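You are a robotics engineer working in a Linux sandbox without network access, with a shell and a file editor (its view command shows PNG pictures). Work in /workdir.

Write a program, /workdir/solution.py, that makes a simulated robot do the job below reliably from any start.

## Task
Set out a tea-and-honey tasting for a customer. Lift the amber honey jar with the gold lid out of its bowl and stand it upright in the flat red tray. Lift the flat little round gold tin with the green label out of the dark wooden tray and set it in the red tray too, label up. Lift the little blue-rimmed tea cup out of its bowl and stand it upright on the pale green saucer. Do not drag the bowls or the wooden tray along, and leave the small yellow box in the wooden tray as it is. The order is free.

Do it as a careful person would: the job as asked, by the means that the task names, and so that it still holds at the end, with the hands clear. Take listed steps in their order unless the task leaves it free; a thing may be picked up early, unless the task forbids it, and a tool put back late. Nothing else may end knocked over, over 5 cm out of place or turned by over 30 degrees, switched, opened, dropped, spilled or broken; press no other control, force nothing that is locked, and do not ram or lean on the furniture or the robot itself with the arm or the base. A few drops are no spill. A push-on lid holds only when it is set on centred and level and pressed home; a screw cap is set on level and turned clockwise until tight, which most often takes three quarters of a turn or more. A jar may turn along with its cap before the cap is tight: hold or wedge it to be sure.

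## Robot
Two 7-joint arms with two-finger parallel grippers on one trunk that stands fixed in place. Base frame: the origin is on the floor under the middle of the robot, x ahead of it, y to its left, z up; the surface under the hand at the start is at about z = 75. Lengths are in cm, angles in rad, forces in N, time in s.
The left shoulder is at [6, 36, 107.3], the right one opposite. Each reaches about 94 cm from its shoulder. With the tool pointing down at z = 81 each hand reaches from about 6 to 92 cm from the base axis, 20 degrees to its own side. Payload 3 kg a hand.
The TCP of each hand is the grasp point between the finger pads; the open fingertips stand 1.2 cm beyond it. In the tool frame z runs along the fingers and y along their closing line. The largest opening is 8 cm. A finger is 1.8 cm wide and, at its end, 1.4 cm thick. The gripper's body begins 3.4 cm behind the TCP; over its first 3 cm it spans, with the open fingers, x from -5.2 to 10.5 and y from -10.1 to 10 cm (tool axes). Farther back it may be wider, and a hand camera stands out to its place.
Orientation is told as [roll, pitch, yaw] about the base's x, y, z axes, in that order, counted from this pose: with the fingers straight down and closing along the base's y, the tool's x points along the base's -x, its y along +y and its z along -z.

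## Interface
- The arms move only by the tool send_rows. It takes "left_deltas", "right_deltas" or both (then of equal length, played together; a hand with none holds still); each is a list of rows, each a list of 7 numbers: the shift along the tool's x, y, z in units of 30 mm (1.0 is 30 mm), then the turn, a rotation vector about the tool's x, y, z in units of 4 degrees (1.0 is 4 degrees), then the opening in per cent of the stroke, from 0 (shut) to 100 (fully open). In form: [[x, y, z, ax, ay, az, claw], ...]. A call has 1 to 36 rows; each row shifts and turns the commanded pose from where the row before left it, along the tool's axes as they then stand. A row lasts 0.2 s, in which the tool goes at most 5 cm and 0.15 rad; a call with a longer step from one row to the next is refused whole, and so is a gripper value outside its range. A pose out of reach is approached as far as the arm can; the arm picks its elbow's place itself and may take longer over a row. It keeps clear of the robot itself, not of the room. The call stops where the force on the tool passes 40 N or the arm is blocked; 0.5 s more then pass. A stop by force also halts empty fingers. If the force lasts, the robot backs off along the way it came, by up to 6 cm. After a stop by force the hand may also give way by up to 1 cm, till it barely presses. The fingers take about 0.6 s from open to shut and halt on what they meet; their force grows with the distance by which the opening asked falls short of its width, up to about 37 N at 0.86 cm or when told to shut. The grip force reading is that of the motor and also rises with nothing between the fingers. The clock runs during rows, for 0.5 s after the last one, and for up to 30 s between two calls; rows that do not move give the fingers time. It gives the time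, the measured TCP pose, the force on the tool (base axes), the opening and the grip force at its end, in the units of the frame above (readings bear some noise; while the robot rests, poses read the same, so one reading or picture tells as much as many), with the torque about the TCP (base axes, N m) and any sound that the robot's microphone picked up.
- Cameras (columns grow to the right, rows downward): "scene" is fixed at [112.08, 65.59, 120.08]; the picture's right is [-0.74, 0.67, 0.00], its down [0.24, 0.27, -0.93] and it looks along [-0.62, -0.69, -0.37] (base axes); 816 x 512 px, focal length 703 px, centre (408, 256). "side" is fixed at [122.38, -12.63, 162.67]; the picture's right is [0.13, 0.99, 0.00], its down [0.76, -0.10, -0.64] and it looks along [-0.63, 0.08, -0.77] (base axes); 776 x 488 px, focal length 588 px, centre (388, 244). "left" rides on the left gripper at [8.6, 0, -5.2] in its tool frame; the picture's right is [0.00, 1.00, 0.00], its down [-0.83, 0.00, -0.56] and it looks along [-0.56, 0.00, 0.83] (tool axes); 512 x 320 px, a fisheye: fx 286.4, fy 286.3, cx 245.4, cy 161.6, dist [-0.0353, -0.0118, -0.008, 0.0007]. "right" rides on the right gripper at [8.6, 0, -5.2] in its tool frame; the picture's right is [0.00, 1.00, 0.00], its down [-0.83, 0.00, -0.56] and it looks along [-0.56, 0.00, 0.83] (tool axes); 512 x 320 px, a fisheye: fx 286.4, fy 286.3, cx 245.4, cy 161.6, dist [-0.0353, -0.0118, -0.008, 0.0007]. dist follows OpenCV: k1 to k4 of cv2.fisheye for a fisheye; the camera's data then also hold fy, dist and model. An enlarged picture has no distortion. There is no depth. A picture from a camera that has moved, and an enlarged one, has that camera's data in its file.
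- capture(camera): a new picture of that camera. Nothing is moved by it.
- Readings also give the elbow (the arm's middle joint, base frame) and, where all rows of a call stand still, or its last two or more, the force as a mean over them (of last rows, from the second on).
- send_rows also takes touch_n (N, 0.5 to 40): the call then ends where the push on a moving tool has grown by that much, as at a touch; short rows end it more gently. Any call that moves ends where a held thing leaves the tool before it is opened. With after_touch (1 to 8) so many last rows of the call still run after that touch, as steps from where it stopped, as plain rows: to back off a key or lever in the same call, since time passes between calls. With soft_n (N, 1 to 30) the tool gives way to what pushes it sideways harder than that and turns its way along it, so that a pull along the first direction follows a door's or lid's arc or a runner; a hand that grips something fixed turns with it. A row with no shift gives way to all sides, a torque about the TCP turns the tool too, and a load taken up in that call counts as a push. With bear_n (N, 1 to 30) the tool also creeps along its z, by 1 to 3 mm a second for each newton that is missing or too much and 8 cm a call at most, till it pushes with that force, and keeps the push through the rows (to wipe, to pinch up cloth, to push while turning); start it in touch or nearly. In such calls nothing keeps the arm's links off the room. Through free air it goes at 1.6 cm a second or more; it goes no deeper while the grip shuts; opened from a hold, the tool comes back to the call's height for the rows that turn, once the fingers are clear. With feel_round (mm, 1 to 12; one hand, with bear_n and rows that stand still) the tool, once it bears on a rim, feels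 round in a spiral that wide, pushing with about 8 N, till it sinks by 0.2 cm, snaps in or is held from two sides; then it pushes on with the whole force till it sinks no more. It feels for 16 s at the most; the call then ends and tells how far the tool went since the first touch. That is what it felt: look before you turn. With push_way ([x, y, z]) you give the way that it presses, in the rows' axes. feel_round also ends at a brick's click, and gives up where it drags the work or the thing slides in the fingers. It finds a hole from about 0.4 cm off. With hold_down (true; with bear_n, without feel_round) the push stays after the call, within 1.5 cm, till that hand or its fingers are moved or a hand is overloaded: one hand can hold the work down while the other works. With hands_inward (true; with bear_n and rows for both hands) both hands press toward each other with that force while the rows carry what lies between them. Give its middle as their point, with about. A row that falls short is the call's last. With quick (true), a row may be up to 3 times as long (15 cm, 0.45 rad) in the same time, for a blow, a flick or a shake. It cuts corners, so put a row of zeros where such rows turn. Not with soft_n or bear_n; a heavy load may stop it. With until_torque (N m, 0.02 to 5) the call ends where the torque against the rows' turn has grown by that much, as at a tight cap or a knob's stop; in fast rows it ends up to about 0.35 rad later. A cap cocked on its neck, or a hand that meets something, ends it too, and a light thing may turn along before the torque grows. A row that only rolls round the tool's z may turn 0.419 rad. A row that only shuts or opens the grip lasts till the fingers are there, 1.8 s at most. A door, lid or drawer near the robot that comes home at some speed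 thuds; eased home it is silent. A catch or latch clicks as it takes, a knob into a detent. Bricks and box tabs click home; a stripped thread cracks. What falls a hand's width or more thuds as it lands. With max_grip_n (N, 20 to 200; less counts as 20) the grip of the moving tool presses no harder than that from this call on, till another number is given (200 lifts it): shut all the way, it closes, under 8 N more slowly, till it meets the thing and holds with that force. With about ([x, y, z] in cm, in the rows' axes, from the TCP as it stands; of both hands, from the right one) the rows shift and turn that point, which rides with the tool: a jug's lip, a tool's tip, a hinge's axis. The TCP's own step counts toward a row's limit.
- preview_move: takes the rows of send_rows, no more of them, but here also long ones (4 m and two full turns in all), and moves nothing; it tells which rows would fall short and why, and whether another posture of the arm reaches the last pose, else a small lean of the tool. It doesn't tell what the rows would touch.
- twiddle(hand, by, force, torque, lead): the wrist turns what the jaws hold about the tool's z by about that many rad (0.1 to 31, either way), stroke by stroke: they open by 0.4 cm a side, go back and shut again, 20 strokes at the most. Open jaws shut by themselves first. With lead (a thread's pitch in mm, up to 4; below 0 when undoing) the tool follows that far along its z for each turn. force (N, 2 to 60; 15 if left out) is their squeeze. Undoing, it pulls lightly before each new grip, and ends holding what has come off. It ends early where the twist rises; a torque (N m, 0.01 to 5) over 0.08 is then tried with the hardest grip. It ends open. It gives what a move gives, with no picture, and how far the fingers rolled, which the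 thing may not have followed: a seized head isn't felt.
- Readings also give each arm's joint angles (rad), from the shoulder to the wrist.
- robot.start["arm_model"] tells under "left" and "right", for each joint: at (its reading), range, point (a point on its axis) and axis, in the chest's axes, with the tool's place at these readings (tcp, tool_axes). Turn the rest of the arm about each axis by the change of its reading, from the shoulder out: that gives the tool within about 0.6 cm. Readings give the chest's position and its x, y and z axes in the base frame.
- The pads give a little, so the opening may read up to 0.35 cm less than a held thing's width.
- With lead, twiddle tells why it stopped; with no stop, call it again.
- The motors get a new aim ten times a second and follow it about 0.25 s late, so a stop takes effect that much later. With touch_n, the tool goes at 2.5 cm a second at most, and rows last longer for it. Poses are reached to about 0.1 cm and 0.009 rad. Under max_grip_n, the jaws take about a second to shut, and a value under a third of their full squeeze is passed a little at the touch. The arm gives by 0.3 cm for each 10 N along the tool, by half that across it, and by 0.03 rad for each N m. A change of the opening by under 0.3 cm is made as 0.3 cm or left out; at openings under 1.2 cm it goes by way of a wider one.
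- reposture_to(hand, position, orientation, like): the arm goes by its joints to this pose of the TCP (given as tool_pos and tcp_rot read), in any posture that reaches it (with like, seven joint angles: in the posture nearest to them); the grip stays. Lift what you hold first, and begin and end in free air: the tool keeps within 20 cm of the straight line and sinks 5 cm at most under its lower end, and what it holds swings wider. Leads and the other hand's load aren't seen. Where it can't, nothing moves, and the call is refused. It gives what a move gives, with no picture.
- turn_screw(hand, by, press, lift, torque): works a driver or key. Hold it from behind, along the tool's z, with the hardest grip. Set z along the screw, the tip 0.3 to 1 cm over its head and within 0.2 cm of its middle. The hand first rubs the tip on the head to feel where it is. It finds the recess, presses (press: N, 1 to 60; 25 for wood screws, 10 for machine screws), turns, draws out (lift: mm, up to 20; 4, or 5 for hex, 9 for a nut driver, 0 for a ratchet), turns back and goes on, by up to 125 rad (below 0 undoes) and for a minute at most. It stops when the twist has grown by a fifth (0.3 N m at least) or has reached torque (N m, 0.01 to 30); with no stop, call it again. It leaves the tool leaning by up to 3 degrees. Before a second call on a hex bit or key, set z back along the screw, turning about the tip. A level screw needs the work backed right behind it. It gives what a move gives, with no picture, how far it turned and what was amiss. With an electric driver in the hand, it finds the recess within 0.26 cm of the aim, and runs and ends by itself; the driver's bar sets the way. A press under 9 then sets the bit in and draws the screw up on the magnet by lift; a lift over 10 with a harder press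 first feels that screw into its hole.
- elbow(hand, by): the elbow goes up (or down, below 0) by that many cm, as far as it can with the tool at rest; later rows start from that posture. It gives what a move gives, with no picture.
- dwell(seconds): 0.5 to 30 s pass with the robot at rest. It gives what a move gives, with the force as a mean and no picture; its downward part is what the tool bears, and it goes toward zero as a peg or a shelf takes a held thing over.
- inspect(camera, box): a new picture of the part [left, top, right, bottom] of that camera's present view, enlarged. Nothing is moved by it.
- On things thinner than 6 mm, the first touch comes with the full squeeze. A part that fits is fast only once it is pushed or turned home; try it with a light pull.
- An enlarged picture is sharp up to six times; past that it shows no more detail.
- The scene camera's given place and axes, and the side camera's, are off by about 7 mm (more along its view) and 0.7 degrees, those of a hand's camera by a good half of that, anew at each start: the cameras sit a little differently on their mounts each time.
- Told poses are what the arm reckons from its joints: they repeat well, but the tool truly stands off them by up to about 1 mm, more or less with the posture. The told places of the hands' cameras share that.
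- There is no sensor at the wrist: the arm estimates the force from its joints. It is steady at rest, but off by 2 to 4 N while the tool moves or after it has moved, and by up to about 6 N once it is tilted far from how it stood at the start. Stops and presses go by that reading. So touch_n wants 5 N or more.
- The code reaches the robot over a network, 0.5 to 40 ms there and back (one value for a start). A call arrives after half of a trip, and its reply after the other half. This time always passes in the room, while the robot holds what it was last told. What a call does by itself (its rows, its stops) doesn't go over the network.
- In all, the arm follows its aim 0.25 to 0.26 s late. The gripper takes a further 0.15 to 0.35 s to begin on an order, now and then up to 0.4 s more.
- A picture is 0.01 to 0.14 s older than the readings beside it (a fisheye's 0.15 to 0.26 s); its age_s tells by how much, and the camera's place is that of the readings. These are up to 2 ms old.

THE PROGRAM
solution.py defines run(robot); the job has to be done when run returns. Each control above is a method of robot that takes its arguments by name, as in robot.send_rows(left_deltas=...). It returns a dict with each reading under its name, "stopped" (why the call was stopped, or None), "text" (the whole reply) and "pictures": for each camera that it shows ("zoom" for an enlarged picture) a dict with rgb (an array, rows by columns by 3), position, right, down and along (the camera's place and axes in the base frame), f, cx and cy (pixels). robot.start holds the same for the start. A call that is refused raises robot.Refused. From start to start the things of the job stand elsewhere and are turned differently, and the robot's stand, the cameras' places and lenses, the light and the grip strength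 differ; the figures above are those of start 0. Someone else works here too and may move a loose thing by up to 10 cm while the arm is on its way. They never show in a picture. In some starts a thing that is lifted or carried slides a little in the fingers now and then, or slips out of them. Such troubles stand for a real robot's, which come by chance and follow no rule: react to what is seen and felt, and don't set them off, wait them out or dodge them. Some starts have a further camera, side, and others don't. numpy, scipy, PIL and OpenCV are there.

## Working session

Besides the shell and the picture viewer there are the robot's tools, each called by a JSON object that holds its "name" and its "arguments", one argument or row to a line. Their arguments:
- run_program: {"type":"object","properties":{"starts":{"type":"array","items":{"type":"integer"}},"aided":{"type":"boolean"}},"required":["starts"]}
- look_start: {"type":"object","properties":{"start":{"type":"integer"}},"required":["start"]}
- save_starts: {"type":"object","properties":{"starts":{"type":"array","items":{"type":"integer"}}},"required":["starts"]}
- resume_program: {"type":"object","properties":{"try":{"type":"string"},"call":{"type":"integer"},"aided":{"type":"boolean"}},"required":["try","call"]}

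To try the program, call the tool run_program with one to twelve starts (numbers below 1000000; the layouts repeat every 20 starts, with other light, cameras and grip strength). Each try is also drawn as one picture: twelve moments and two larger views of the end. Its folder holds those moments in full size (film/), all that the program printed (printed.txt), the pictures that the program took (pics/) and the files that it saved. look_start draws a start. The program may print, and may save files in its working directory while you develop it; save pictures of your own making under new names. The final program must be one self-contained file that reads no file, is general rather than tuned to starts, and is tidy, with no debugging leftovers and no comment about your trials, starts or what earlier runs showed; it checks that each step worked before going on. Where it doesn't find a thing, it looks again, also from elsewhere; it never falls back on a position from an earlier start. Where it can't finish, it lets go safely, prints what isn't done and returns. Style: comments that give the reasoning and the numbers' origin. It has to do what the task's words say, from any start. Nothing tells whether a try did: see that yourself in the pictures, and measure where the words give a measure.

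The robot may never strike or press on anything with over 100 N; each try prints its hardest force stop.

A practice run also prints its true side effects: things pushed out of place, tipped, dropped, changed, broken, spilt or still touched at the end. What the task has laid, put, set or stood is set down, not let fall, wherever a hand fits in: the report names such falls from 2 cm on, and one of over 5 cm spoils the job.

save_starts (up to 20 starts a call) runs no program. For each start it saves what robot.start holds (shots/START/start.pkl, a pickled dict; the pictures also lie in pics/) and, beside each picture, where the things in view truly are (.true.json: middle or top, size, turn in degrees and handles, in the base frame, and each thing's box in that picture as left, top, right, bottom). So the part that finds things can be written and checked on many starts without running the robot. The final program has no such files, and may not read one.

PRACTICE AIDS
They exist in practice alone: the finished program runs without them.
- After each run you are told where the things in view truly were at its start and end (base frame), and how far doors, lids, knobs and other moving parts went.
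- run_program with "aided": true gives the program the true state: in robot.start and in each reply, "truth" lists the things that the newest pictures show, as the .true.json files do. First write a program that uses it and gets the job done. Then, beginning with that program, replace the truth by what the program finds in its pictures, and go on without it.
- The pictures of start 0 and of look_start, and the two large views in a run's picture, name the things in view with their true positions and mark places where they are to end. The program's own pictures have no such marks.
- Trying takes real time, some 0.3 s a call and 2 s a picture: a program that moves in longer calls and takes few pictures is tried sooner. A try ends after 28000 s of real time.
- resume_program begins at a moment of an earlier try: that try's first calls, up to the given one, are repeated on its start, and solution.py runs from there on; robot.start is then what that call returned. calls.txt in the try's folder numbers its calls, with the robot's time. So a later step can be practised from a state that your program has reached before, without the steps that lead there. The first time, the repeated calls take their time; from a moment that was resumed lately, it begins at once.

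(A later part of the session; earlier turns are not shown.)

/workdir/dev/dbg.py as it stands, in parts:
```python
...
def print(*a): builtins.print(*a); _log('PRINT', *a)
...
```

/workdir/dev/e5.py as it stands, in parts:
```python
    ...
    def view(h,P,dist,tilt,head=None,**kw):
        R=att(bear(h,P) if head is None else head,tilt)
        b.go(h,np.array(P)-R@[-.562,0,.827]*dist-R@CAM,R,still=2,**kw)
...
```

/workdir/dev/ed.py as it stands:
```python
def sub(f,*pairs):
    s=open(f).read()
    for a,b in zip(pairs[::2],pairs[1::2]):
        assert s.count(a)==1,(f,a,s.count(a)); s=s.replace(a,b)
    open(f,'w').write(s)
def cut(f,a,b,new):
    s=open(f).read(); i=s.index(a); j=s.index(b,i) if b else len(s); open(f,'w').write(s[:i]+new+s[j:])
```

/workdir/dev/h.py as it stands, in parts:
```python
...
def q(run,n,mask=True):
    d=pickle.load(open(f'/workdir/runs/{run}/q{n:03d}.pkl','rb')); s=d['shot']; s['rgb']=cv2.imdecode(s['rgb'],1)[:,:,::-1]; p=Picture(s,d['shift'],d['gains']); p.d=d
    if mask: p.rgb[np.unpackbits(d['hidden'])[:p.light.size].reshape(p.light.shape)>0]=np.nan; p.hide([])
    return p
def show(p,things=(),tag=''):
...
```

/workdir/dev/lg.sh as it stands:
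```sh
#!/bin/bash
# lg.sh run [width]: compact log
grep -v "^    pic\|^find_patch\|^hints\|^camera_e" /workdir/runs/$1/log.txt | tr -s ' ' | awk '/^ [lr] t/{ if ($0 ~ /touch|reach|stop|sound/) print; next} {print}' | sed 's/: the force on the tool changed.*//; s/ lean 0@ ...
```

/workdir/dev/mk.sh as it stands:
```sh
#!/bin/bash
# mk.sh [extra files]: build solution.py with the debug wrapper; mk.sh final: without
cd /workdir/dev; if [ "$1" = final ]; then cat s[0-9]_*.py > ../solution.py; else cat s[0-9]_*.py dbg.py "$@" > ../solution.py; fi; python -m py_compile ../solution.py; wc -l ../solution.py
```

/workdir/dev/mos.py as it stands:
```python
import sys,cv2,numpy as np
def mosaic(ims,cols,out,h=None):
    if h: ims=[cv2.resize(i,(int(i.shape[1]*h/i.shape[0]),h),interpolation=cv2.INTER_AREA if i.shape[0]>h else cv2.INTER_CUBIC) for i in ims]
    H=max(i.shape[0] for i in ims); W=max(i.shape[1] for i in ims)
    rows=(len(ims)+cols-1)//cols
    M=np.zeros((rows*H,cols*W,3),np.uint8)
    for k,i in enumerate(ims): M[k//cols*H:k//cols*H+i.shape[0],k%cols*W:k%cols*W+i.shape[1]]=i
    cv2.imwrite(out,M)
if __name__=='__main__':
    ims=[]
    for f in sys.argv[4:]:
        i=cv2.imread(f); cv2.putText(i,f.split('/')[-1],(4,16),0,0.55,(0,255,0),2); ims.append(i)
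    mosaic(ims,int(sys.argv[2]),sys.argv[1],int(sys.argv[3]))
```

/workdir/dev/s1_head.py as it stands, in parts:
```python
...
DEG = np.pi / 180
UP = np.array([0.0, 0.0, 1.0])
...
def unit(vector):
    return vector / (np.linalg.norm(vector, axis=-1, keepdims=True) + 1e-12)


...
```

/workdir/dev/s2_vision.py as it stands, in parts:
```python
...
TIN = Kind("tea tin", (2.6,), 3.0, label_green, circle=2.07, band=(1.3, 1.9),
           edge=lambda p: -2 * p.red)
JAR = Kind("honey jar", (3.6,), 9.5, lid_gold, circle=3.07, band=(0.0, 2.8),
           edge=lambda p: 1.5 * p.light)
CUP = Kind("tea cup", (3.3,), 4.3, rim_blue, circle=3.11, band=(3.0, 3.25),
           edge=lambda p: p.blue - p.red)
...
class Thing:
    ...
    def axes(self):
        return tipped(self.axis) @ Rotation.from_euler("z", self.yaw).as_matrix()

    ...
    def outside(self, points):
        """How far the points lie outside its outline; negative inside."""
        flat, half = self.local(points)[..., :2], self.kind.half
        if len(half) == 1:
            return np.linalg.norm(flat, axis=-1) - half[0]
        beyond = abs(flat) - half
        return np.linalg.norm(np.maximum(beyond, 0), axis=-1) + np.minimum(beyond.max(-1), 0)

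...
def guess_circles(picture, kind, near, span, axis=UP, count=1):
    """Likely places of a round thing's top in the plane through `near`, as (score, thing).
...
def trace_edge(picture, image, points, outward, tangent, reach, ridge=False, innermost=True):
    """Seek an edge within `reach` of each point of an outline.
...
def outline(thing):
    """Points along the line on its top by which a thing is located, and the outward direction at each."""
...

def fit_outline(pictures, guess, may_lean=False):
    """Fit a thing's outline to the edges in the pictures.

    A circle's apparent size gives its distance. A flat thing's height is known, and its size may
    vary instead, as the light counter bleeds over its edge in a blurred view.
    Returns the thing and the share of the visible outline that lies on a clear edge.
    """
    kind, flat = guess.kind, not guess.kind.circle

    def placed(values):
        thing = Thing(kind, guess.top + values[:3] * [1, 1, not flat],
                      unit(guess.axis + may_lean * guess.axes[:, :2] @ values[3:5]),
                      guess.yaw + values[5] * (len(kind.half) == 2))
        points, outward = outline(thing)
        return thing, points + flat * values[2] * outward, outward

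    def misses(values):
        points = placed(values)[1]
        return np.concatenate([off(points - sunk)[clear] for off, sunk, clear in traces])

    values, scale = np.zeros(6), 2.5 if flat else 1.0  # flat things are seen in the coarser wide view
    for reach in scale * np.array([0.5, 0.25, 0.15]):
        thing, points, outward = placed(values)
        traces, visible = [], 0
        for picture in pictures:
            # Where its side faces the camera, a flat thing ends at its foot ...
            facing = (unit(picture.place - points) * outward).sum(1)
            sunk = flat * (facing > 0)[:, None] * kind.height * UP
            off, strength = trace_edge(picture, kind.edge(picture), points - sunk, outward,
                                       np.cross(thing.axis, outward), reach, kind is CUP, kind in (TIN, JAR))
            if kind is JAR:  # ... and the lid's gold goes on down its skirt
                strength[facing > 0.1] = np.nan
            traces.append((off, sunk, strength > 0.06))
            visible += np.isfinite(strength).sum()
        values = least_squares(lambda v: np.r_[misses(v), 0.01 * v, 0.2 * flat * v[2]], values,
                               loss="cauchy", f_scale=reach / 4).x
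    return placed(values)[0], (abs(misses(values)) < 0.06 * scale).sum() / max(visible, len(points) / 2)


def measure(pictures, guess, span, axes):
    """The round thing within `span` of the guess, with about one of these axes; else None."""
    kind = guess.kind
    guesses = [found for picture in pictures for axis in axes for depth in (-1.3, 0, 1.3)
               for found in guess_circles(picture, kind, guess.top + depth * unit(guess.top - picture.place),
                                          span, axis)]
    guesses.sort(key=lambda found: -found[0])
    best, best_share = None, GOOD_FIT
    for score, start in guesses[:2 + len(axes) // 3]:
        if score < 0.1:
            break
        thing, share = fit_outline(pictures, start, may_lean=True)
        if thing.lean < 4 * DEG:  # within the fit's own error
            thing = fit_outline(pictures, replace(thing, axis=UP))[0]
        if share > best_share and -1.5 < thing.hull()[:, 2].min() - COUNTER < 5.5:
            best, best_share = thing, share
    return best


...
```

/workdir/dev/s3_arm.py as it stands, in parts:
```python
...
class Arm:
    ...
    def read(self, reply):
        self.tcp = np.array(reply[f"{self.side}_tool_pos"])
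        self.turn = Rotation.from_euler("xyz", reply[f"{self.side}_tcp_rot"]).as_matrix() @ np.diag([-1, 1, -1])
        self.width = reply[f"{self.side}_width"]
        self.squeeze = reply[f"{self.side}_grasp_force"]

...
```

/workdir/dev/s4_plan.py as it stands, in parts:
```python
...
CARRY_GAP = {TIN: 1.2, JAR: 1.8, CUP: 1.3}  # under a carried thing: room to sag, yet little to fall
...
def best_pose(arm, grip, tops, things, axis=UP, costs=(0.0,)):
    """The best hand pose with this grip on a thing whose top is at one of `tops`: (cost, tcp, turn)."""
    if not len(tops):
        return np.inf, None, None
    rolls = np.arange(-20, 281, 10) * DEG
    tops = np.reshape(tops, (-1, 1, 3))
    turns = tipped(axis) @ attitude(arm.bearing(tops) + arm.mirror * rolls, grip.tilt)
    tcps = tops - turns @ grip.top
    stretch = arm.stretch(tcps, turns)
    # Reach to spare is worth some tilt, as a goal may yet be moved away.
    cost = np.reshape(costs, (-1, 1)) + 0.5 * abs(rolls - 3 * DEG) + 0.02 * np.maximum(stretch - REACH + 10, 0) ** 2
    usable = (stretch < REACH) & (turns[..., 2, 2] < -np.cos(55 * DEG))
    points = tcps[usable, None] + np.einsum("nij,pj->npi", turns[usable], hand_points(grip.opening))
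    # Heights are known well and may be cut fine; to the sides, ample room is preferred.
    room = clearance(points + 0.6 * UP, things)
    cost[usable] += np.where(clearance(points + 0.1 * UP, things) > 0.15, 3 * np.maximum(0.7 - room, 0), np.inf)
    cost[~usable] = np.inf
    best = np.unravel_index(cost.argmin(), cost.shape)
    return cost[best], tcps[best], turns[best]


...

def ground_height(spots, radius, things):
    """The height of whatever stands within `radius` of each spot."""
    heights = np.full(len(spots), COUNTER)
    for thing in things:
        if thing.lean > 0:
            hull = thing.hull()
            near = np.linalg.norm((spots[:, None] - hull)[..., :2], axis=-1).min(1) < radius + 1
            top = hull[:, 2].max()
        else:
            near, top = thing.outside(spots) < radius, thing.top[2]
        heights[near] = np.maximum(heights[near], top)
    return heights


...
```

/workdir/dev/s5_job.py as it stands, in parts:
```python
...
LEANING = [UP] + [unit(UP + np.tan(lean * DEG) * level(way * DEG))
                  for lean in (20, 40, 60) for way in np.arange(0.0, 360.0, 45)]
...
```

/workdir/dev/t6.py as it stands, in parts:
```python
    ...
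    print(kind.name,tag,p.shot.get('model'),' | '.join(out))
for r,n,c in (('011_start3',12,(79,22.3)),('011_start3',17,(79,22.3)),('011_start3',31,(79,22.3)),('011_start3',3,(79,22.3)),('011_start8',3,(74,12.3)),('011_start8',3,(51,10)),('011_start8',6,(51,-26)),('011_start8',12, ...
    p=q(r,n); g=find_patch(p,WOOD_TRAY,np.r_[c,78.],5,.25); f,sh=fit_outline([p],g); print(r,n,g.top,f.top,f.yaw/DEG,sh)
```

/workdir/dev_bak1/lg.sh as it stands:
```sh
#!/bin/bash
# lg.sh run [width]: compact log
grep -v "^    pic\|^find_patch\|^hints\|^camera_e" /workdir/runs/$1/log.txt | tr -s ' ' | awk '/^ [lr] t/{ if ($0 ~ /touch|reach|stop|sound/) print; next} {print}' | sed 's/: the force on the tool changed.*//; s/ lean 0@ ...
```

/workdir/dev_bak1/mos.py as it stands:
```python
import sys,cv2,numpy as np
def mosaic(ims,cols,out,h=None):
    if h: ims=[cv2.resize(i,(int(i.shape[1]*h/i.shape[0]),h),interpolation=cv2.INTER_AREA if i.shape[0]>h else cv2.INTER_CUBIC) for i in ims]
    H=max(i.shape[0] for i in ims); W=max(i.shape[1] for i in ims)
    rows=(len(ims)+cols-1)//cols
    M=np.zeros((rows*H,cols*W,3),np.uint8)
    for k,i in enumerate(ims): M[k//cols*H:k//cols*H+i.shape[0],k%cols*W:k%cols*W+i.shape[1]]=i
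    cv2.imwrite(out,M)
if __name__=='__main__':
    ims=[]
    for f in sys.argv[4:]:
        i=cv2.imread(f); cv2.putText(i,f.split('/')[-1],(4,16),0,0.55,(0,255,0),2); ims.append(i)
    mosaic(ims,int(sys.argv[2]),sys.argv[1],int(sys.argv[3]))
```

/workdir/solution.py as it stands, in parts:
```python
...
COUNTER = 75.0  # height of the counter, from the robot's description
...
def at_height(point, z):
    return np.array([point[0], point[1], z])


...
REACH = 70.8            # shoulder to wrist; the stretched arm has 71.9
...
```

{"name": "run_program", "arguments": {
  "starts": [8,12],
  "aided": true
}}

```text
start 8: the program ran to its end; ended at 790 s after 497 calls; force stops 0; side effects: none; picture: runs/013_start8/film.png
truly, at the start (base frame, cm): honey jar middle [74.0, 29.4, 81.6], turned -90.0 degrees; void card tray bed top [74.0, -10.0, 75.4], turned -90.0 degrees; sample tea tin middle [70.0, 12.3, 76.9], turned -90.0 degrees; tea cup middle [71.0, -30.6, 77.8], turned -90.0 degrees; saucer middle [73.5, -52.7, 75.6], turned 99.0 degrees; tea sample box middle [77.3, 12.3, 77.6], turned -90.0 degrees; tea bowl middle [71.0, -30.6, 77.9], turned -90.0 degrees; tin tray middle [74.0, 12.3, 76.5], turned -90.0 degrees; tea bowl middle [74.0, 29.4, 77.9], turned -90.0 degrees; open gift box front flap middle [96.2, 7.0, 91.2], turned to 100.0 degrees (shut 0.0, open 170.0); void card tray middle [74.0, -10.0, 75.6], turned -90.0 degrees; tea box sleeve middle [92.0, 30.0, 75.1], turned -92.0 degrees; tea carton middle [93.0, -16.0, 77.5], turned -97.0 degrees
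truly, at the end (base frame, cm): honey jar middle [73.8, -4.6, 80.1], turned -115.0 degrees; void card tray bed top [74.0, -10.0, 75.4], turned -90.0 degrees; sample tea tin middle [74.2, -13.1, 76.9], turned -116.0 degrees; tea cup middle [73.6, -52.7, 78.3], turned -109.0 degrees; saucer middle [73.5, -52.7, 75.6], turned 99.0 degrees; tea sample box middle [77.3, 12.3, 77.6], turned -90.0 degrees; tea bowl middle [71.0, -30.6, 77.9], turned -90.0 degrees; tea bowl middle [74.0, 29.3, 77.9], turned -90.0 degrees; tin tray middle [74.0, 12.3, 76.5], turned -90.0 degrees; void card tray middle [74.0, -10.0, 75.6], turned -90.0 degrees; tea box sleeve middle [92.0, 30.0, 75.1], turned -92.0 degrees
truly, parts that move: open gift box front flap turns from 0 (shut) to 170 (open) degrees: 100 at the start, 100 to 100 on the way, 100 at the end; open gift box rear flap turns from 0 (shut) to 170 (open) degrees: 100 at the start, 100 to 100 on the way, 100 at the end; tea scale tare key slides from 0 (shut) to 2 (open) mm: -0 at the start, -0 to -0 on the way, -0 at the end; air conditioner remote minus key slides from 0 (shut) to 2 (open) mm: -0 at the start, -0 to -0 on the way, -0 at the end; air conditioner remote plus key slides from 0 (shut) to 2 (open) mm: -0 at the start, -0 to -0 on the way, -0 at the end; air conditioner remote power key slides from 0 (shut) to 2 (open) mm: -0 at the start, -0 to -0 on the way, -0 at the end
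Going on, though the tea cup was not found.
Leaving the tea cup for now, as the tea cup was not found.
Leaving the tea cup for now, as the tea cup was not found.
Not done: the tea cup does not stand on the saucer.

start 12: the program ran to its end; ended at 819 s after 530 calls; force stops 0; side effects: none; picture: runs/013_start12/film.png
truly, at the start (base frame, cm): honey jar middle [74.0, 34.4, 81.6], turned -90.0 degrees; void card tray bed top [74.0, -5.0, 75.4], turned -90.0 degrees; sample tea tin middle [70.0, 17.3, 76.9], turned -90.0 degrees; tea cup middle [71.0, -25.6, 77.8], turned -90.0 degrees; saucer middle [71.4, -60.3, 75.6], turned -74.0 degrees; tea sample box middle [77.3, 17.3, 77.6], turned -90.0 degrees; tea bowl middle [71.0, -25.6, 77.9], turned -90.0 degrees; tin tray middle [74.0, 17.3, 76.5], turned -90.0 degrees; tea bowl middle [74.0, 34.4, 77.9], turned -90.0 degrees; void card tray middle [74.0, -5.0, 75.6], turned -90.0 degrees
truly, at the end (base frame, cm): honey jar middle [74.3, 0.2, 80.1], turned -117.0 degrees; void card tray bed top [74.0, -5.0, 75.4], turned -90.0 degrees; sample tea tin middle [74.2, -8.0, 76.9], turned -107.0 degrees; tea cup middle [71.0, -25.6, 77.8], turned -90.0 degrees; saucer middle [71.4, -60.3, 75.6], turned -74.0 degrees; tea sample box middle [77.3, 17.3, 77.6], turned -90.0 degrees; tea bowl middle [74.0, 34.3, 77.9], turned -90.0 degrees; tea bowl middle [71.0, -25.6, 77.9], turned -90.0 degrees; tin tray middle [74.0, 17.3, 76.5], turned -90.0 degrees; tea box sleeve middle [92.0, 35.0, 75.1], turned -92.0 degrees; void card tray middle [74.0, -5.0, 75.6], turned -90.0 degrees
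truly, parts that move: open gift box front flap turns from 0 (shut) to 170 (open) degrees: 100 at the start, 100 to 100 on the way, 100 at the end; open gift box rear flap turns from 0 (shut) to 170 (open) degrees: 100 at the start, 100 to 100 on the way, 100 at the end; air conditioner remote minus key slides from 0 (shut) to 2 (open) mm: -0 at the start, -0 to -0 on the way, -0 at the end; tea scale tare key slides from 0 (shut) to 2 (open) mm: -0 at the start, -0 to -0 on the way, -0 at the end; air conditioner remote plus key slides from 0 (shut) to 2 (open) mm: -0 at the start, -0 to -0 on the way, -0 at the end; air conditioner remote power key slides from 0 (shut) to 2 (open) mm: -0 at the start, -0 to -0 on the way, -0 at the end
Going on, though the tea cup was not found.
Leaving the tea cup for now, as the tea cup was not found.
Looking again, as the hand met something on its way down to the honey jar.
Leaving the tea cup for now, as the tea cup was not found.
Looking again, as the honey jar is no longer where it was.
Leaving the tea cup for now, as the tea cup was not found.
Not done: the tea cup does not stand on the saucer.
```

```bash
cd /workdir && bash dev/lg.sh 013_start12 150 | uniq -c | sed 's/^ *1 //' | tail -n +10 | grep -v "^share\|^sag\|^let_go" | head -90; grep -B1 "examine_round.*cup" runs/013_start12/log.txt | cut -c1-120 | head -12;  grep -B1 "examine_round.*cup" runs/013_start8/log.txt | cut -c1-120 | head -12
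```

```text
examine -> None (1.5s)
examine -> None (2.0s)
examine -> None (1.9s)
      4 examine -> None (1.8s)
PRINT Going on, though the tea cup was not found.
examine -> <honey jar [74. 34.33 86.31]> (2.1s)
settle tea tin
examine -> <red tray [74.18 -4.99 76.2 ]>
examine -> <tea tin [70.02 17.33 78.49]> (1.6s)
examine -> <wooden tray [74.08 17.4 78. ]>
plan -> [left G(25 d1.18 o7.0) [70.02 17.33 77.31] R(h-16 t25)]
approach -> [<tea tin [70.01 17.35 78.49]> [70.01 17.35 77.31]]
 l t 192.8 n 9 [70.1, 17.36, 77.3] F [0.1, -2.8, -0.4] w 6.99 g 0.1 q6 -0.04 touch 
carry [74.17 -7.99 77.22] R(h-33 t25)
 T tin [70.0, 17.4, 82.5] tilt 0 z [81.0, 84.0] yaw -90.0
 T tin [68.3, 8.4, 80.6] tilt 0 z [79.1, 82.1] yaw -97.0
 T tin [69.8, 0.1, 77.7] tilt 0 z [76.2, 79.2] yaw -103.0
 T tin [74.2, -8.0, 77.6] tilt 0 z [76.1, 79.1] yaw -106.0
lower <red tray [74.18 -4.99 76.2 ]>
 l t 205.5 n 11 [74.27, -8.01, 77.27] F [-0.1, -1.9, 0.0] w 5.08 g 27.5 q6 0.33 touch STOP 9 (left hand)
 T tin [74.2, -8.0, 76.9] tilt 0 z [75.4, 78.4] yaw -107.0
release 
examine -> <red tray [74.19 -4.98 76.2 ]>
examine -> <tea tin [74.22 -7.97 78.44]> (1.7s)
settle honey jar
examine -> <red tray [74.16 -4.99 76.2 ]>
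examine -> <honey jar [74. 34.34 86.34]> (1.6s)
examine -> <wooden tray [74.13 17.37 78. ]>
plan -> [left G(5 d2.79 o8.0) [74. 34.34 83.55] R(h-1 t5)]
approach -> [<honey jar [74.11 34.36 86.34]> [74.11 34.36 83.55]]
 l t 251.1 n 13 [74.07, 34.38, 83.58] F [-0.7, -2.4, 2.7] w 7.98 g 0.1 q6 0.64 touch 
carry [74.18 0.26 82.11] R(h-28 t5)
 T jar [74.0, 34.3, 87.5] tilt 0 z [82.7, 92.2] yaw -90.0
 T jar [69.3, 26.9, 87.5] tilt 0 z [82.7, 92.2] yaw -96.0
 T jar [68.5, 18.1, 84.6] tilt 0 z [79.8, 89.4] yaw -105.0
 T jar [68.6, 9.2, 84.5] tilt 0 z [79.8, 89.3] yaw -112.0
 T jar [74.1, 0.3, 84.7] tilt 1 z [79.8, 89.5] yaw -116.0
lower <red tray [74.16 -4.99 76.2 ]>
 l t 271.0 n 36 [74.25, 0.22, 82.1] F [-0.3, -2.7, -0.7] w 7.06 g 27.8 q6 0.85 touch STOP 36 (left hand)
 T jar [74.2, 0.2, 80.2] tilt 0 z [75.4, 84.9] yaw -116.0
release 
examine -> <red tray [74.18 -4.97 76.2 ]>
examine -> <honey jar [74.23 0.23 84.87]> (1.6s)
settle tea cup
examine -> <saucer [ 71.51 -60.09 76.2 ]>
examine -> None (1.6s)
examine -> None (1.9s)
      2 examine -> None (1.7s)
examine -> None (1.5s)
examine -> None (1.8s)
examine -> None (1.7s)
PRINT Leaving the tea cup for now, as the tea cup was not found.
settle tea tin
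examine -> <red tray [73.95 -4.7 76.2 ]>
examine -> <tea tin [74.37 -8. 78.34]> (1.5s)
settle honey jar
examine -> <red tray [73.96 -4.72 76.2 ]>
examine -> <honey jar [74.56 0.66 85.19] lean 20@40> (1.7s)
examine -> <wooden tray [74.13 17.41 78. ]>
plan -> [left G(20 d2.10 o8.0) [74.01 0.19 83.22] R(h-22 t22)]
approach -> [<honey jar [74.31 0.2 85.19] lean 20@40> [73.76 -0.26 83.22]]
 l t 468.0 n 14 [73.74, -0.26, 87.58] F [-0.1, -1.9, 0.6] w 8.0 g 0.1 q6 0.71 touch STOP 5 (left hand)
 l t 470.0 n 13 [73.73, -0.26, 87.58] F [0.3, -2.8, 0.1] w 8.0 g 0.1 q6 0.71 touch STOP 4 (left hand)
PRINT Looking again, as the hand met something on its way down to the honey jar.
examine -> <red tray [74.16 -4.94 76.2 ]>
examine -> <honey jar [74.3 0.25 84.9 ]> (1.7s)
settle tea cup
examine -> <saucer [ 71.55 -60.12 76.2 ]>
examine -> None (2.0s)
examine -> None (1.8s)
examine -> None (1.6s)
examine -> None (1.5s)
      3 examine -> None (1.7s)
PRINT Leaving the tea cup for now, as the tea cup was not found.
settle tea tin
examine -> <red tray [73.96 -4.73 76.2 ]>
examine -> <tea tin [74.08 -7.83 78.31]> (1.7s)
settle honey jar
examine -> <red tray [73.96 -4.7 76.2 ]>
examine -> <honey jar [74.83 0.62 85.43] lean 35@-1> (1.8s)
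examine -> <wooden tray [74.12 17.38 78. ]>
plan -> [left G(37 d1.45 o8.0) [74. 0.63 84.25] R(h-22 t16)]
PRINT Looking again, as the honey jar is no longer where it was.
examine -> <red tray [74.16 -4.95 76.2 ]>
examine -> <honey jar [74.28 0.24 84.86]> (1.7s)
settle tea cup
examine -> <saucer [ 71.54 -60.07 76.2 ]>
examine -> None (1.8s)
examine -> None (1.7s)
      2 examine -> None (1.8s)
    pic 8 zoom
examine_round  <tea cup [ 71.24 -25.92  81.2 ] lean 0@0 yaw 0> -> None (1.5s)
--
    pic 12 zoom
examine_round  <tea cup [ 71.24 -25.92  81.2 ] lean 0@0 yaw 0> -> None (2.0s)
--
    pic 15 zoom
examine_round  <tea cup [ 71.24 -25.92  81.2 ] lean 0@0 yaw 0> -> None (1.9s)
--
    pic 18 zoom
examine_round  <tea cup [ 71.24 -25.92  81.2 ] lean 0@0 yaw 0> -> None (1.8s)
--
    pic 8 zoom
examine_round  <tea cup [ 71.44 -30.97  81.2 ] lean 0@0 yaw 0> -> None (1.8s)
--
    pic 12 zoom
examine_round  <tea cup [ 71.44 -30.97  81.2 ] lean 0@0 yaw 0> -> None (1.7s)
--
    pic 15 zoom
examine_round  <tea cup [ 71.44 -30.97  81.2 ] lean 0@0 yaw 0> -> None (1.8s)
--
    pic 18 zoom
examine_round  <tea cup [ 71.44 -30.97  81.2 ] lean 0@0 yaw 0> -> None (2.0s)
--
```

```bash
cd /workdir/dev && grep -B1 "examine_round.*jar" ../runs/013_start12/log.txt | grep pic | tr -d '\n'; cat > t5.py <<'E'
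from h import *
np.set_printoptions(precision=2,suppress=True,linewidth=200)
ims=[]
for r,n,c in (('013_start12',8,(71,-25.6,80)),('013_start12',12,(71,-25.6,80)),('013_start8',8,(71,-30.6,80)),('011_start8',7,(71,-30.6,80))):
    p=q(r,n); t=Thing(CUP,np.array(c)); t0=time.process_time(); g=[guess_circles(p,CUP,t.top+d*UP,4)[0] for d in (0,1.2)]; t1=time.process_time(); f,s=fit_outline([p],t,True)
    print(r,n,p.light.shape,[(round(a,2),b.top) for a,b in g],f.top,f.lean/DEG,s,t1-t0,time.process_time()-t1)
    P,O=outline(f); print(np.nanpercentile(trace_edge(p,CUP.edge(p),P,O,np.cross(UP,O),.15,True,False)[1],[10,50,90]))
    ims+=[show(p,tag=n),cv2.cvtColor((np.nan_to_num(CUP.colour(p))*255).astype(np.uint8),cv2.COLOR_GRAY2BGR)]
mosaic(ims,4,'v1.png',380)
E
python t5.py
```

```text
    pic 34 zoom    pic 50 zoom    pic 61 zoom    pic 94 zoom    pic 99 zoom    pic 132 zoom    pic 137 zoom013_start12 8 (512, 512) [(0.67, array([ 71.16, -25.76,  80.  ])), (0.29, array([ 71.48, -26.72,  81.2 ]))] [ 71.17 -25.82  79.95] 0.5213410317237167 0.9833333333333333 0.017233839999999945 0.029628190000000054
[0.17 0.26 0.31]
013_start12 12 (512, 512) [(0.68, array([ 71.16, -25.44,  80.  ])), (0.27, array([ 72.12, -25.28,  81.2 ]))] [ 71.03 -25.48  79.9 ] 0.14929455222518054 1.0 0.01080282999999993 0.02611174000000005
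[0.19 0.26 0.32]
013_start8 8 (512, 512) [(0.63, array([ 71.16, -30.92,  80.  ])), (0.28, array([ 71.  , -31.72,  81.2 ]))] [ 71.11 -30.97  79.94] 0.37340783722538384 0.9666666666666667 0.01030869000000001 0.029061479999999973
[0.18 0.27 0.3 ]
011_start8 7 (512, 512) [(0.7, array([ 71. , -30.6,  80. ])), (0.33, array([ 71.32, -30.6 ,  81.2 ]))] [ 71.1  -30.67  80.03] 0.08190397113597599 1.0 0.010138739999999924 0.025639710000000093
[0.22 0.25 0.29]
```

View /workdir/dev/v1.png

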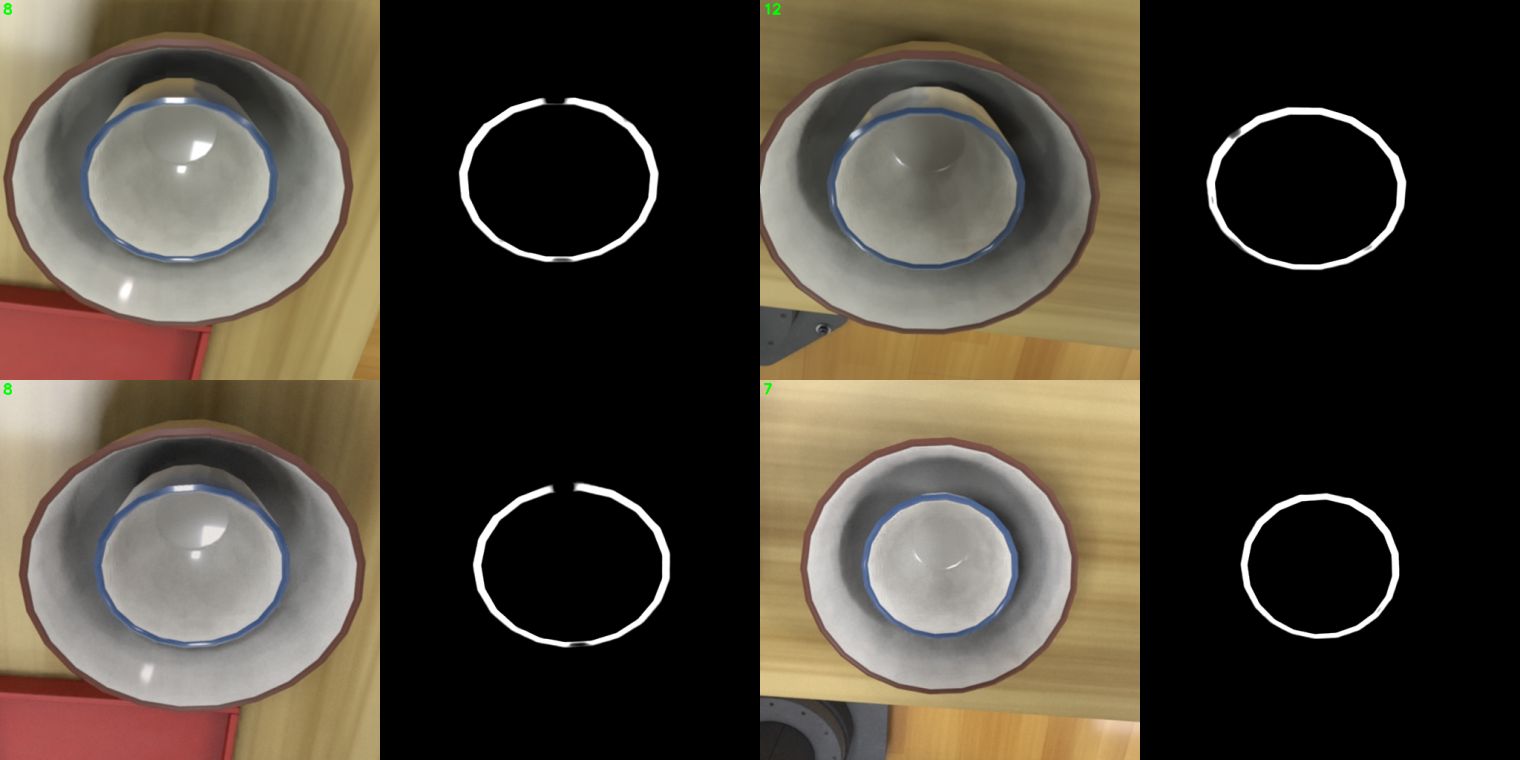

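```bash
cd /workdir/dev && python - <<'E'
from ed import *
sub('s1_head.py','''    return vector / (np.linalg.norm(vector, axis=-1, keepdims=True) + 1e-12)''','''    return vector / np.maximum(np.linalg.norm(vector, axis=-1, keepdims=True), 1e-12)''')
cut('s2_vision.py','def fit_outline','def measure','''def fit_outline(pictures, guess, may_lean=False):
    """Fit a thing's outline to the edges in one picture or two.

    A circle's apparent size gives its distance. A flat thing's height is known, and its size may
    vary instead, as the light counter bleeds over its edge in a blurred view. Two pictures have to
    agree on the lean, but may differ a little on the place, as the camera is slightly askew.
    Returns the thing and the share of the visible outline that lies on a clear edge.
    """
    kind, flat = guess.kind, not guess.kind.circle

    def placed(values):
        shift, lean, yaw, apart = values[:3], values[3:5], values[5], values[6:]
        thing = Thing(kind, guess.top + shift * [1, 1, not flat],
                      unit(guess.axis + may_lean * guess.axes[:, :2] @ lean),
                      guess.yaw + yaw * (len(kind.half) == 2))
        points, outward = outline(thing)
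        points += flat * shift[2] * outward
        return thing, [points] if len(pictures) == 1 else [points - apart, points + apart], outward

    def misses(values):
        return np.concatenate([off(points - sunk)[clear]
                               for points, (off, sunk, clear) in zip(placed(values)[1], traces)])

    values, scale = np.zeros(9), 2.5 if flat else 1.0  # flat things are seen in the coarser wide view
    stiffness = np.array([0.01, 0.01, 0.2 if flat else 0.01, 0.01, 0.01, 0.01, 0.1, 0.1, 0.1])
    for reach in scale * np.array([0.5, 0.25, 0.15]):
        thing, outlines, outward = placed(values)
        traces, visible = [], 0
        for picture, points in zip(pictures, outlines):
            # Where its side faces the camera, a flat thing ends at its foot ...
            facing = (unit(picture.place - points) * outward).sum(1)
            sunk = flat * (facing > 0)[:, None] * kind.height * UP
            off, strength = trace_edge(picture, kind.edge(picture), points - sunk, outward,
                                       np.cross(thing.axis, outward), reach, kind is CUP, kind in (TIN, JAR))
            if kind is JAR:  # ... and the lid's gold goes on down its skirt
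                strength[facing > 0.1] = np.nan
            traces.append((off, sunk, strength > 0.06))
            visible += np.isfinite(strength).sum()
        values = least_squares(lambda v: np.r_[misses(v), stiffness * v], values,
                               loss="cauchy", f_scale=reach / 4).x
    return placed(values)[0], (abs(misses(values)) < 0.06 * scale).sum() / max(visible, len(outward) / 2)


''')
E
cat > t5.py <<'E'
from h import *
import re
np.set_printoptions(precision=2,suppress=True,linewidth=200)
K={k.name:k for k in (TIN,JAR,CUP)}
for r in ('013_start12','013_start8'):
    L=open(f'../runs/{r}/log.txt').read().split('\n'); seen=set()
    for i,l in enumerate(L):
        m=re.match(r'examine_round  <([a-z ]+) \[([^\]]+)\]',l)
        if not m: continue
        k=K[m[1]]; g=Thing(k,np.array(m[2].split(),float)); n=int(L[i-1].split()[1])
        if k is CUP and len([s for s in seen if s[0] is CUP])>3: continue
        seen.add((k,n)); a,b=q(r,n-1),q(r,n)
        if a.shot.get('model')=='fisheye': continue
        f=lambda t:'None' if t is None else '%s %.0f'%(t.top,t.lean/DEG)
        print(n,k.name,f(measure([a],g,4,[UP])),'|',f(measure([b],g,4,[UP])),'|',f(measure([a,b],g,2,LEANING)))
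E
python t5.py
```

```text
8 tea cup [ 71.04 -25.48  80.05] 0 | [ 71.17 -25.83  79.96] 0 | [ 71.11 -25.65  80.  ] 0
12 tea cup [ 71.21 -25.86  80.  ] 0 | [ 71.03 -25.48  79.89] 0 | [ 71.12 -25.67  79.94] 0
15 tea cup [ 70.79 -26.05  79.97] 0 | [ 71.2  -25.86  79.93] 0 | [ 71.   -25.95  79.95] 0
18 tea cup [ 70.66 -25.63  79.98] 0 | [ 70.77 -25.99  79.96] 0 | [ 70.72 -25.81  79.97] 0
34 honey jar [74.15 34.34 86.56] 0 | [74.   34.26 86.23] 0 | [74.07 34.32 86.41] 0
37 tea tin [69.93 17.38 78.2 ] 0 | [69.96 17.14 78.21] 0 | [69.95 17.25 78.19] 0
47 tea tin [74.13 -7.9  78.15] 0 | [74.19 -8.06 78.31] 0 | [74.14 -8.01 78.18] 0
50 honey jar [74.12 34.34 86.57] 0 | [73.99 34.26 86.22] 0 | [74.05 34.29 86.39] 0
61 honey jar [74.32  0.19 85.04] 0 | [74.24  0.26 84.91] 0 | [74.28  0.23 84.99] 0
91 tea tin [74.06 -7.82 78.32] 0 | [74.37 -8.01 78.34] 0 | [74.22 -7.91 78.33] 0
94 honey jar [74.16  0.43 85.01] 0 | [74.43  0.18 84.85] 0 | [74.29  0.31 84.93] 0
99 honey jar [74.4   0.21 85.08] 0 | [74.32  0.29 84.94] 0 | [74.35  0.25 85.01] 0
129 tea tin [74.08 -7.83 78.31] 0 | [74.4  -8.   78.37] 0 | [74.23 -7.91 78.33] 0
132 honey jar [74.21  0.44 85.01] 0 | [74.45  0.22 84.8 ] 0 | [74.33  0.33 84.91] 0
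137 honey jar [74.4   0.19 85.08] 0 | [74.29  0.28 84.91] 0 | [74.34  0.24 84.99] 0
8 tea cup [ 71.15 -30.66  80.16] 0 | [ 71.11 -31.    79.99] 0 | [ 71.13 -30.83  80.08] 0
12 tea cup [ 71.11 -31.02  80.06] 0 | [ 71.2  -30.64  80.01] 0 | [ 71.15 -30.83  80.03] 0
15 tea cup [ 70.74 -30.91  80.03] 0 | [ 71.09 -31.01  80.03] 0 | [ 70.92 -30.96  80.02] 0
18 tea cup [ 70.81 -30.58  80.03] 0 | [ 70.76 -30.93  80.  ] 0 | [ 70.78 -30.76  80.01] 0
36 honey jar [74.17 29.25 86.58] 0 | [74.03 29.24 86.3 ] 0 | [74.1  29.25 86.45] 0
39 tea tin [69.96 12.29 78.33] 0 | [70.08 12.25 78.39] 0 | [70.02 12.27 78.36] 0
49 tea tin [ 74.12 -13.15  78.28] 0 | [ 74.19 -13.26  78.36] 0 | [ 74.15 -13.2   78.31] 0
52 honey jar [74.2  29.25 86.58] 0 | [74.03 29.28 86.31] 0 | [74.11 29.27 86.44] 0
63 honey jar [73.94 -4.71 85.1 ] 0 | [73.88 -4.57 84.98] 0 | [73.91 -4.63 85.04] 0
92 tea tin [ 74.18 -13.11  78.4 ] 0 | [ 74.28 -13.27  78.33] 0 | [ 74.22 -13.2   78.34] 0
95 honey jar [73.95 -4.5  85.04] 0 | [73.97 -4.79 84.89] 0 | [73.96 -4.65 84.96] 0
127 tea tin [ 74.19 -13.12  78.41] 0 | [ 74.26 -13.3   78.38] 0 | [ 74.22 -13.2   78.36] 0
130 honey jar [73.94 -4.51 85.05] 0 | [73.96 -4.78 84.9 ] 0 | [73.95 -4.64 84.97] 0
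```

```bash
cd /workdir/dev && python - <<'E'
from ed import *
sub('s2_vision.py','''            thing = fit_outline(pictures, replace(thing, axis=UP))[0]
''','''            thing = fit_outline(pictures, replace(thing, axis=UP))[0]
            share += 0.05  # of two like fits, the upright one is the likelier
''')
sub('s4_plan.py','0.02 * np.maximum(stretch - REACH + 10, 0) ** 2','0.02 * np.maximum(stretch - REACH + 8, 0) ** 2')
cut('s4_plan.py','def ground_height',None,'''def ground_height(spots, radius, things, ends=()):
    """The height of whatever stands within `radius` of each spot.

    What merely stands close beside one of the `ends` counts only where a spot comes closer still.
    """
    heights = np.full(len(spots), COUNTER)
    for thing in things:
        if thing.lean > 0:
            hull = thing.hull()
            away, top = np.linalg.norm((spots[:, None] - hull)[..., :2], axis=-1).min(1) - 0.5, hull[:, 2].max()
        else:
            away, top = thing.outside(spots), thing.top[2]
        near = away < min([radius] + [away[end] - 0.1 for end in ends if away[end] > radius - 1.3])
        heights[near] = np.maximum(heights[near], top)
    return heights


def low_way(kind, start, end, things):
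    """Places for a carried thing's foot, 1.5 apart, that keep just above what lies beneath.

    The way bows to one side if that takes it past something instead of over it.
    """
    line = at_height(end - start, 0)
    parts = np.linspace(0, 1, int(np.linalg.norm(line) / 1.5) + 2)[:, None]
    aside = unit(np.cross(UP, line)) * np.minimum(1, 4 * np.minimum(parts, 1 - parts))
    ways = []
    for bow in (0, -3, 3, -5.5, 5.5) if len(parts) > 11 else (0,):
        spots = start + parts * line + bow * aside
        heights = ground_height(spots, kind.radius + 1.0, things, ends=(0, -1)) + CARRY_GAP[kind]
        ways.append((heights.mean() + 0.5 * heights.max() + 0.05 * abs(bow), spots, heights))
    _, spots, heights = min(ways, key=lambda way: way[0])
    # It is up one place before an edge, and climbs and sinks by 2 a place at the most.
    apart = abs(np.arange(len(spots))[:, None] - np.arange(len(spots)))
    spots[:, 2] = (heights - 2 * np.maximum(apart - 1, 0)).max(1)
    return np.vstack([spots, at_height(end, heights[-1])])
''')
E
./mk.sh; cd /tmp && python -c "import runpy; runpy.run_path('/workdir/solution.py')"
```

```text
1202 ../solution.py
```

{"name": "run_program", "arguments": {
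  "starts": [3,4,18],
  "aided": true
}}

```text
start 3: the program ran to its end; ended at 240 s after 197 calls; force stops 0; side effects: none; picture: runs/014_start3/film.png
truly, at the start (base frame, cm): honey jar middle [79.0, 39.3, 81.6], turned -90.0 degrees; void card tray bed top [79.0, 0.0, 75.4], turned -90.0 degrees; sample tea tin middle [75.0, 22.3, 76.9], turned -90.0 degrees; tea cup middle [76.0, -20.7, 77.8], turned -90.0 degrees; saucer middle [87.9, -37.4, 75.6], turned -3.0 degrees; tea sample box middle [82.3, 22.3, 77.6], turned -90.0 degrees; tea bowl middle [76.0, -20.7, 77.9], turned -90.0 degrees; void card tray middle [79.0, 0.0, 75.6], turned -90.0 degrees
truly, at the end (base frame, cm): honey jar middle [79.3, 5.4, 80.1], turned -120.0 degrees; void card tray bed top [79.0, 0.0, 75.4], turned -90.0 degrees; sample tea tin middle [79.2, -2.8, 76.9], turned -106.0 degrees; tea cup middle [88.0, -37.3, 78.3], turned -109.0 degrees; saucer middle [87.9, -37.4, 75.6], turned -3.0 degrees; tea sample box middle [82.3, 22.3, 77.6], turned -90.0 degrees; tea bowl middle [79.0, 39.4, 77.9], turned -90.0 degrees; tea bowl middle [76.0, -20.7, 77.9], turned -90.0 degrees; tin tray middle [79.0, 22.3, 76.5], turned -90.0 degrees
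truly, parts that move: open gift box front flap turns from 0 (shut) to 170 (open) degrees: 100 at the start, 100 to 100 on the way, 100 at the end; air conditioner remote minus key slides from 0 (shut) to 2 (open) mm: -0 at the start, -0 to -0 on the way, -0 at the end; open gift box rear flap turns from 0 (shut) to 170 (open) degrees: 100 at the start, 100 to 100 on the way, 100 at the end; tea scale tare key slides from 0 (shut) to 2 (open) mm: -0 at the start, -0 to -0 on the way, -0 at the end; air conditioner remote plus key slides from 0 (shut) to 2 (open) mm: -0 at the start, -0 to -0 on the way, -0 at the end; air conditioner remote power key slides from 0 (shut) to 2 (open) mm: -0 at the start, -0 to -0 on the way, -0 at the end
Looking again, as the tea tin is not in the fingers.
Looking again, as the tea tin is not in the fingers.
Looking again, as the honey jar is not in the fingers.

start 4: the program ran to its end; ended at 586 s after 499 calls; force stops 0; side effects: honey jar was let fall 4 cm into its place; picture: runs/014_start4/film.png
truly, at the start (base frame, cm): honey jar middle [74.0, 29.3, 81.6], turned -90.0 degrees; void card tray bed top [74.0, -10.0, 75.4], turned -90.0 degrees; sample tea tin middle [70.0, 12.3, 76.9], turned -90.0 degrees; tea cup middle [71.0, -30.7, 77.8], turned -90.0 degrees; saucer middle [69.4, -67.7, 75.6], turned -7.0 degrees; tea sample box middle [77.3, 12.3, 77.6], turned -90.0 degrees; tea bowl middle [71.0, -30.7, 77.9], turned -90.0 degrees; tin tray middle [74.0, 12.3, 76.5], turned -90.0 degrees; void card tray middle [74.0, -10.0, 75.6], turned -90.0 degrees; tea bowl middle [74.0, 29.3, 77.9], turned -90.0 degrees
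truly, at the end (base frame, cm): honey jar middle [74.2, 29.9, 81.6], turned -75.0 degrees; void card tray bed top [74.0, -10.0, 75.4], turned -90.0 degrees; sample tea tin middle [74.3, -12.9, 76.9], turned -115.0 degrees; tea cup middle [69.6, -67.8, 78.3], turned -121.0 degrees; saucer middle [69.4, -67.7, 75.6], turned -7.0 degrees; tea sample box middle [77.3, 12.3, 77.6], turned -90.0 degrees; tea bowl middle [71.0, -30.7, 77.9], turned -90.0 degrees; tea bowl middle [74.0, 29.4, 77.9], turned -89.0 degrees; tin tray middle [74.0, 12.3, 76.5], turned -90.0 degrees; void card tray middle [74.0, -10.0, 75.6], turned -90.0 degrees; tea box sleeve middle [92.0, 30.0, 75.1], turned -92.0 degrees
truly, parts that move: open gift box front flap turns from 0 (shut) to 170 (open) degrees: 100 at the start, 100 to 100 on the way, 100 at the end; open gift box rear flap turns from 0 (shut) to 170 (open) degrees: 100 at the start, 100 to 100 on the way, 100 at the end; air conditioner remote minus key slides from 0 (shut) to 2 (open) mm: -0 at the start, -0 to -0 on the way, -0 at the end; air conditioner remote plus key slides from 0 (shut) to 2 (open) mm: -0 at the start, -0 to -0 on the way, -0 at the end; air conditioner remote power key slides from 0 (shut) to 2 (open) mm: -0 at the start, -0 to -0 on the way, -0 at the end; tea scale tare key slides from 0 (shut) to 2 (open) mm: -0 at the start, -0 to -0 on the way, -0 at the end
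Looking again, as the tea tin is not in the fingers.
Looking again, as the honey jar is not in the fingers.
Looking again, as the honey jar is no longer where it was.
Looking again, as the honey jar is no longer where it was.
Looking again, as the honey jar is no longer where it was.
Looking again, as the honey jar is no longer where it was.
Looking again, as the honey jar is no longer where it was.
Looking again, as the honey jar is no longer where it was.
Looking again, as the honey jar is no longer where it was.
Looking again, as the honey jar is no longer where it was.
Looking again, as the honey jar is no longer where it was.
Looking again, as the honey jar is no longer where it was.
Looking again, as the honey jar is no longer where it was.
Looking again, as the honey jar is no longer where it was.
Looking again, as the honey jar is no longer where it was.
Looking again, as the honey jar is no longer where it was.
Looking again, as the honey jar is no longer where it was.
Looking again, as the honey jar is no longer where it was.
Looking again, as the honey jar is no longer where it was.
Looking again, as the honey jar is no longer where it was.
Looking again, as the honey jar is no longer where it was.
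Looking again, as the honey jar is no longer where it was.
Looking again, as the honey jar is no longer where it was.
Looking again, as the honey jar is no longer where it was.
Looking again, as the honey jar is no longer where it was.
Not done: the honey jar does not stand on the red tray.

start 18: the program ran to its end; ended at 226 s after 179 calls; force stops 0; side effects: none; picture: runs/014_start18/film.png
truly, at the start (base frame, cm): honey jar middle [79.0, 34.4, 81.6], turned -90.0 degrees; void card tray bed top [79.0, -5.0, 75.4], turned -90.0 degrees; sample tea tin middle [75.0, 17.3, 76.9], turned -90.0 degrees; tea cup middle [76.0, -25.6, 77.8], turned -90.0 degrees; saucer middle [74.1, -63.8, 75.6], turned 9.0 degrees; tea sample box middle [82.3, 17.3, 77.6], turned -90.0 degrees; tea bowl middle [76.0, -25.6, 77.9], turned -90.0 degrees; tin tray middle [79.0, 17.3, 76.5], turned -90.0 degrees; tea bowl middle [79.0, 34.4, 77.9], turned -90.0 degrees; void card tray middle [79.0, -5.0, 75.6], turned -90.0 degrees
truly, at the end (base frame, cm): honey jar middle [79.0, 0.5, 80.1], turned -115.0 degrees; void card tray bed top [79.0, -5.0, 75.4], turned -90.0 degrees; sample tea tin middle [79.2, -7.8, 76.9], turned -96.0 degrees; tea cup middle [74.1, -63.7, 78.3], turned -123.0 degrees; saucer middle [74.1, -63.8, 75.6], turned 9.0 degrees; tea sample box middle [82.3, 17.4, 77.6], turned -90.0 degrees; tea bowl middle [76.0, -25.6, 77.9], turned -90.0 degrees; tea bowl middle [79.0, 34.3, 77.9], turned -90.0 degrees; tin tray middle [79.0, 17.4, 76.5], turned -90.0 degrees
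truly, parts that move: open gift box front flap turns from 0 (shut) to 170 (open) degrees: 100 at the start, 100 to 100 on the way, 100 at the end; open gift box rear flap turns from 0 (shut) to 170 (open) degrees: 100 at the start, 100 to 100 on the way, 100 at the end; tea scale tare key slides from 0 (shut) to 2 (open) mm: -0 at the start, -0 to -0 on the way, -0 at the end; air conditioner remote minus key slides from 0 (shut) to 2 (open) mm: -0 at the start, -0 to -0 on the way, -0 at the end; air conditioner remote plus key slides from 0 (shut) to 2 (open) mm: -0 at the start, -0 to -0 on the way, -0 at the end; air conditioner remote power key slides from 0 (shut) to 2 (open) mm: -0 at the start, -0 to -0 on the way, -0 at the end
```

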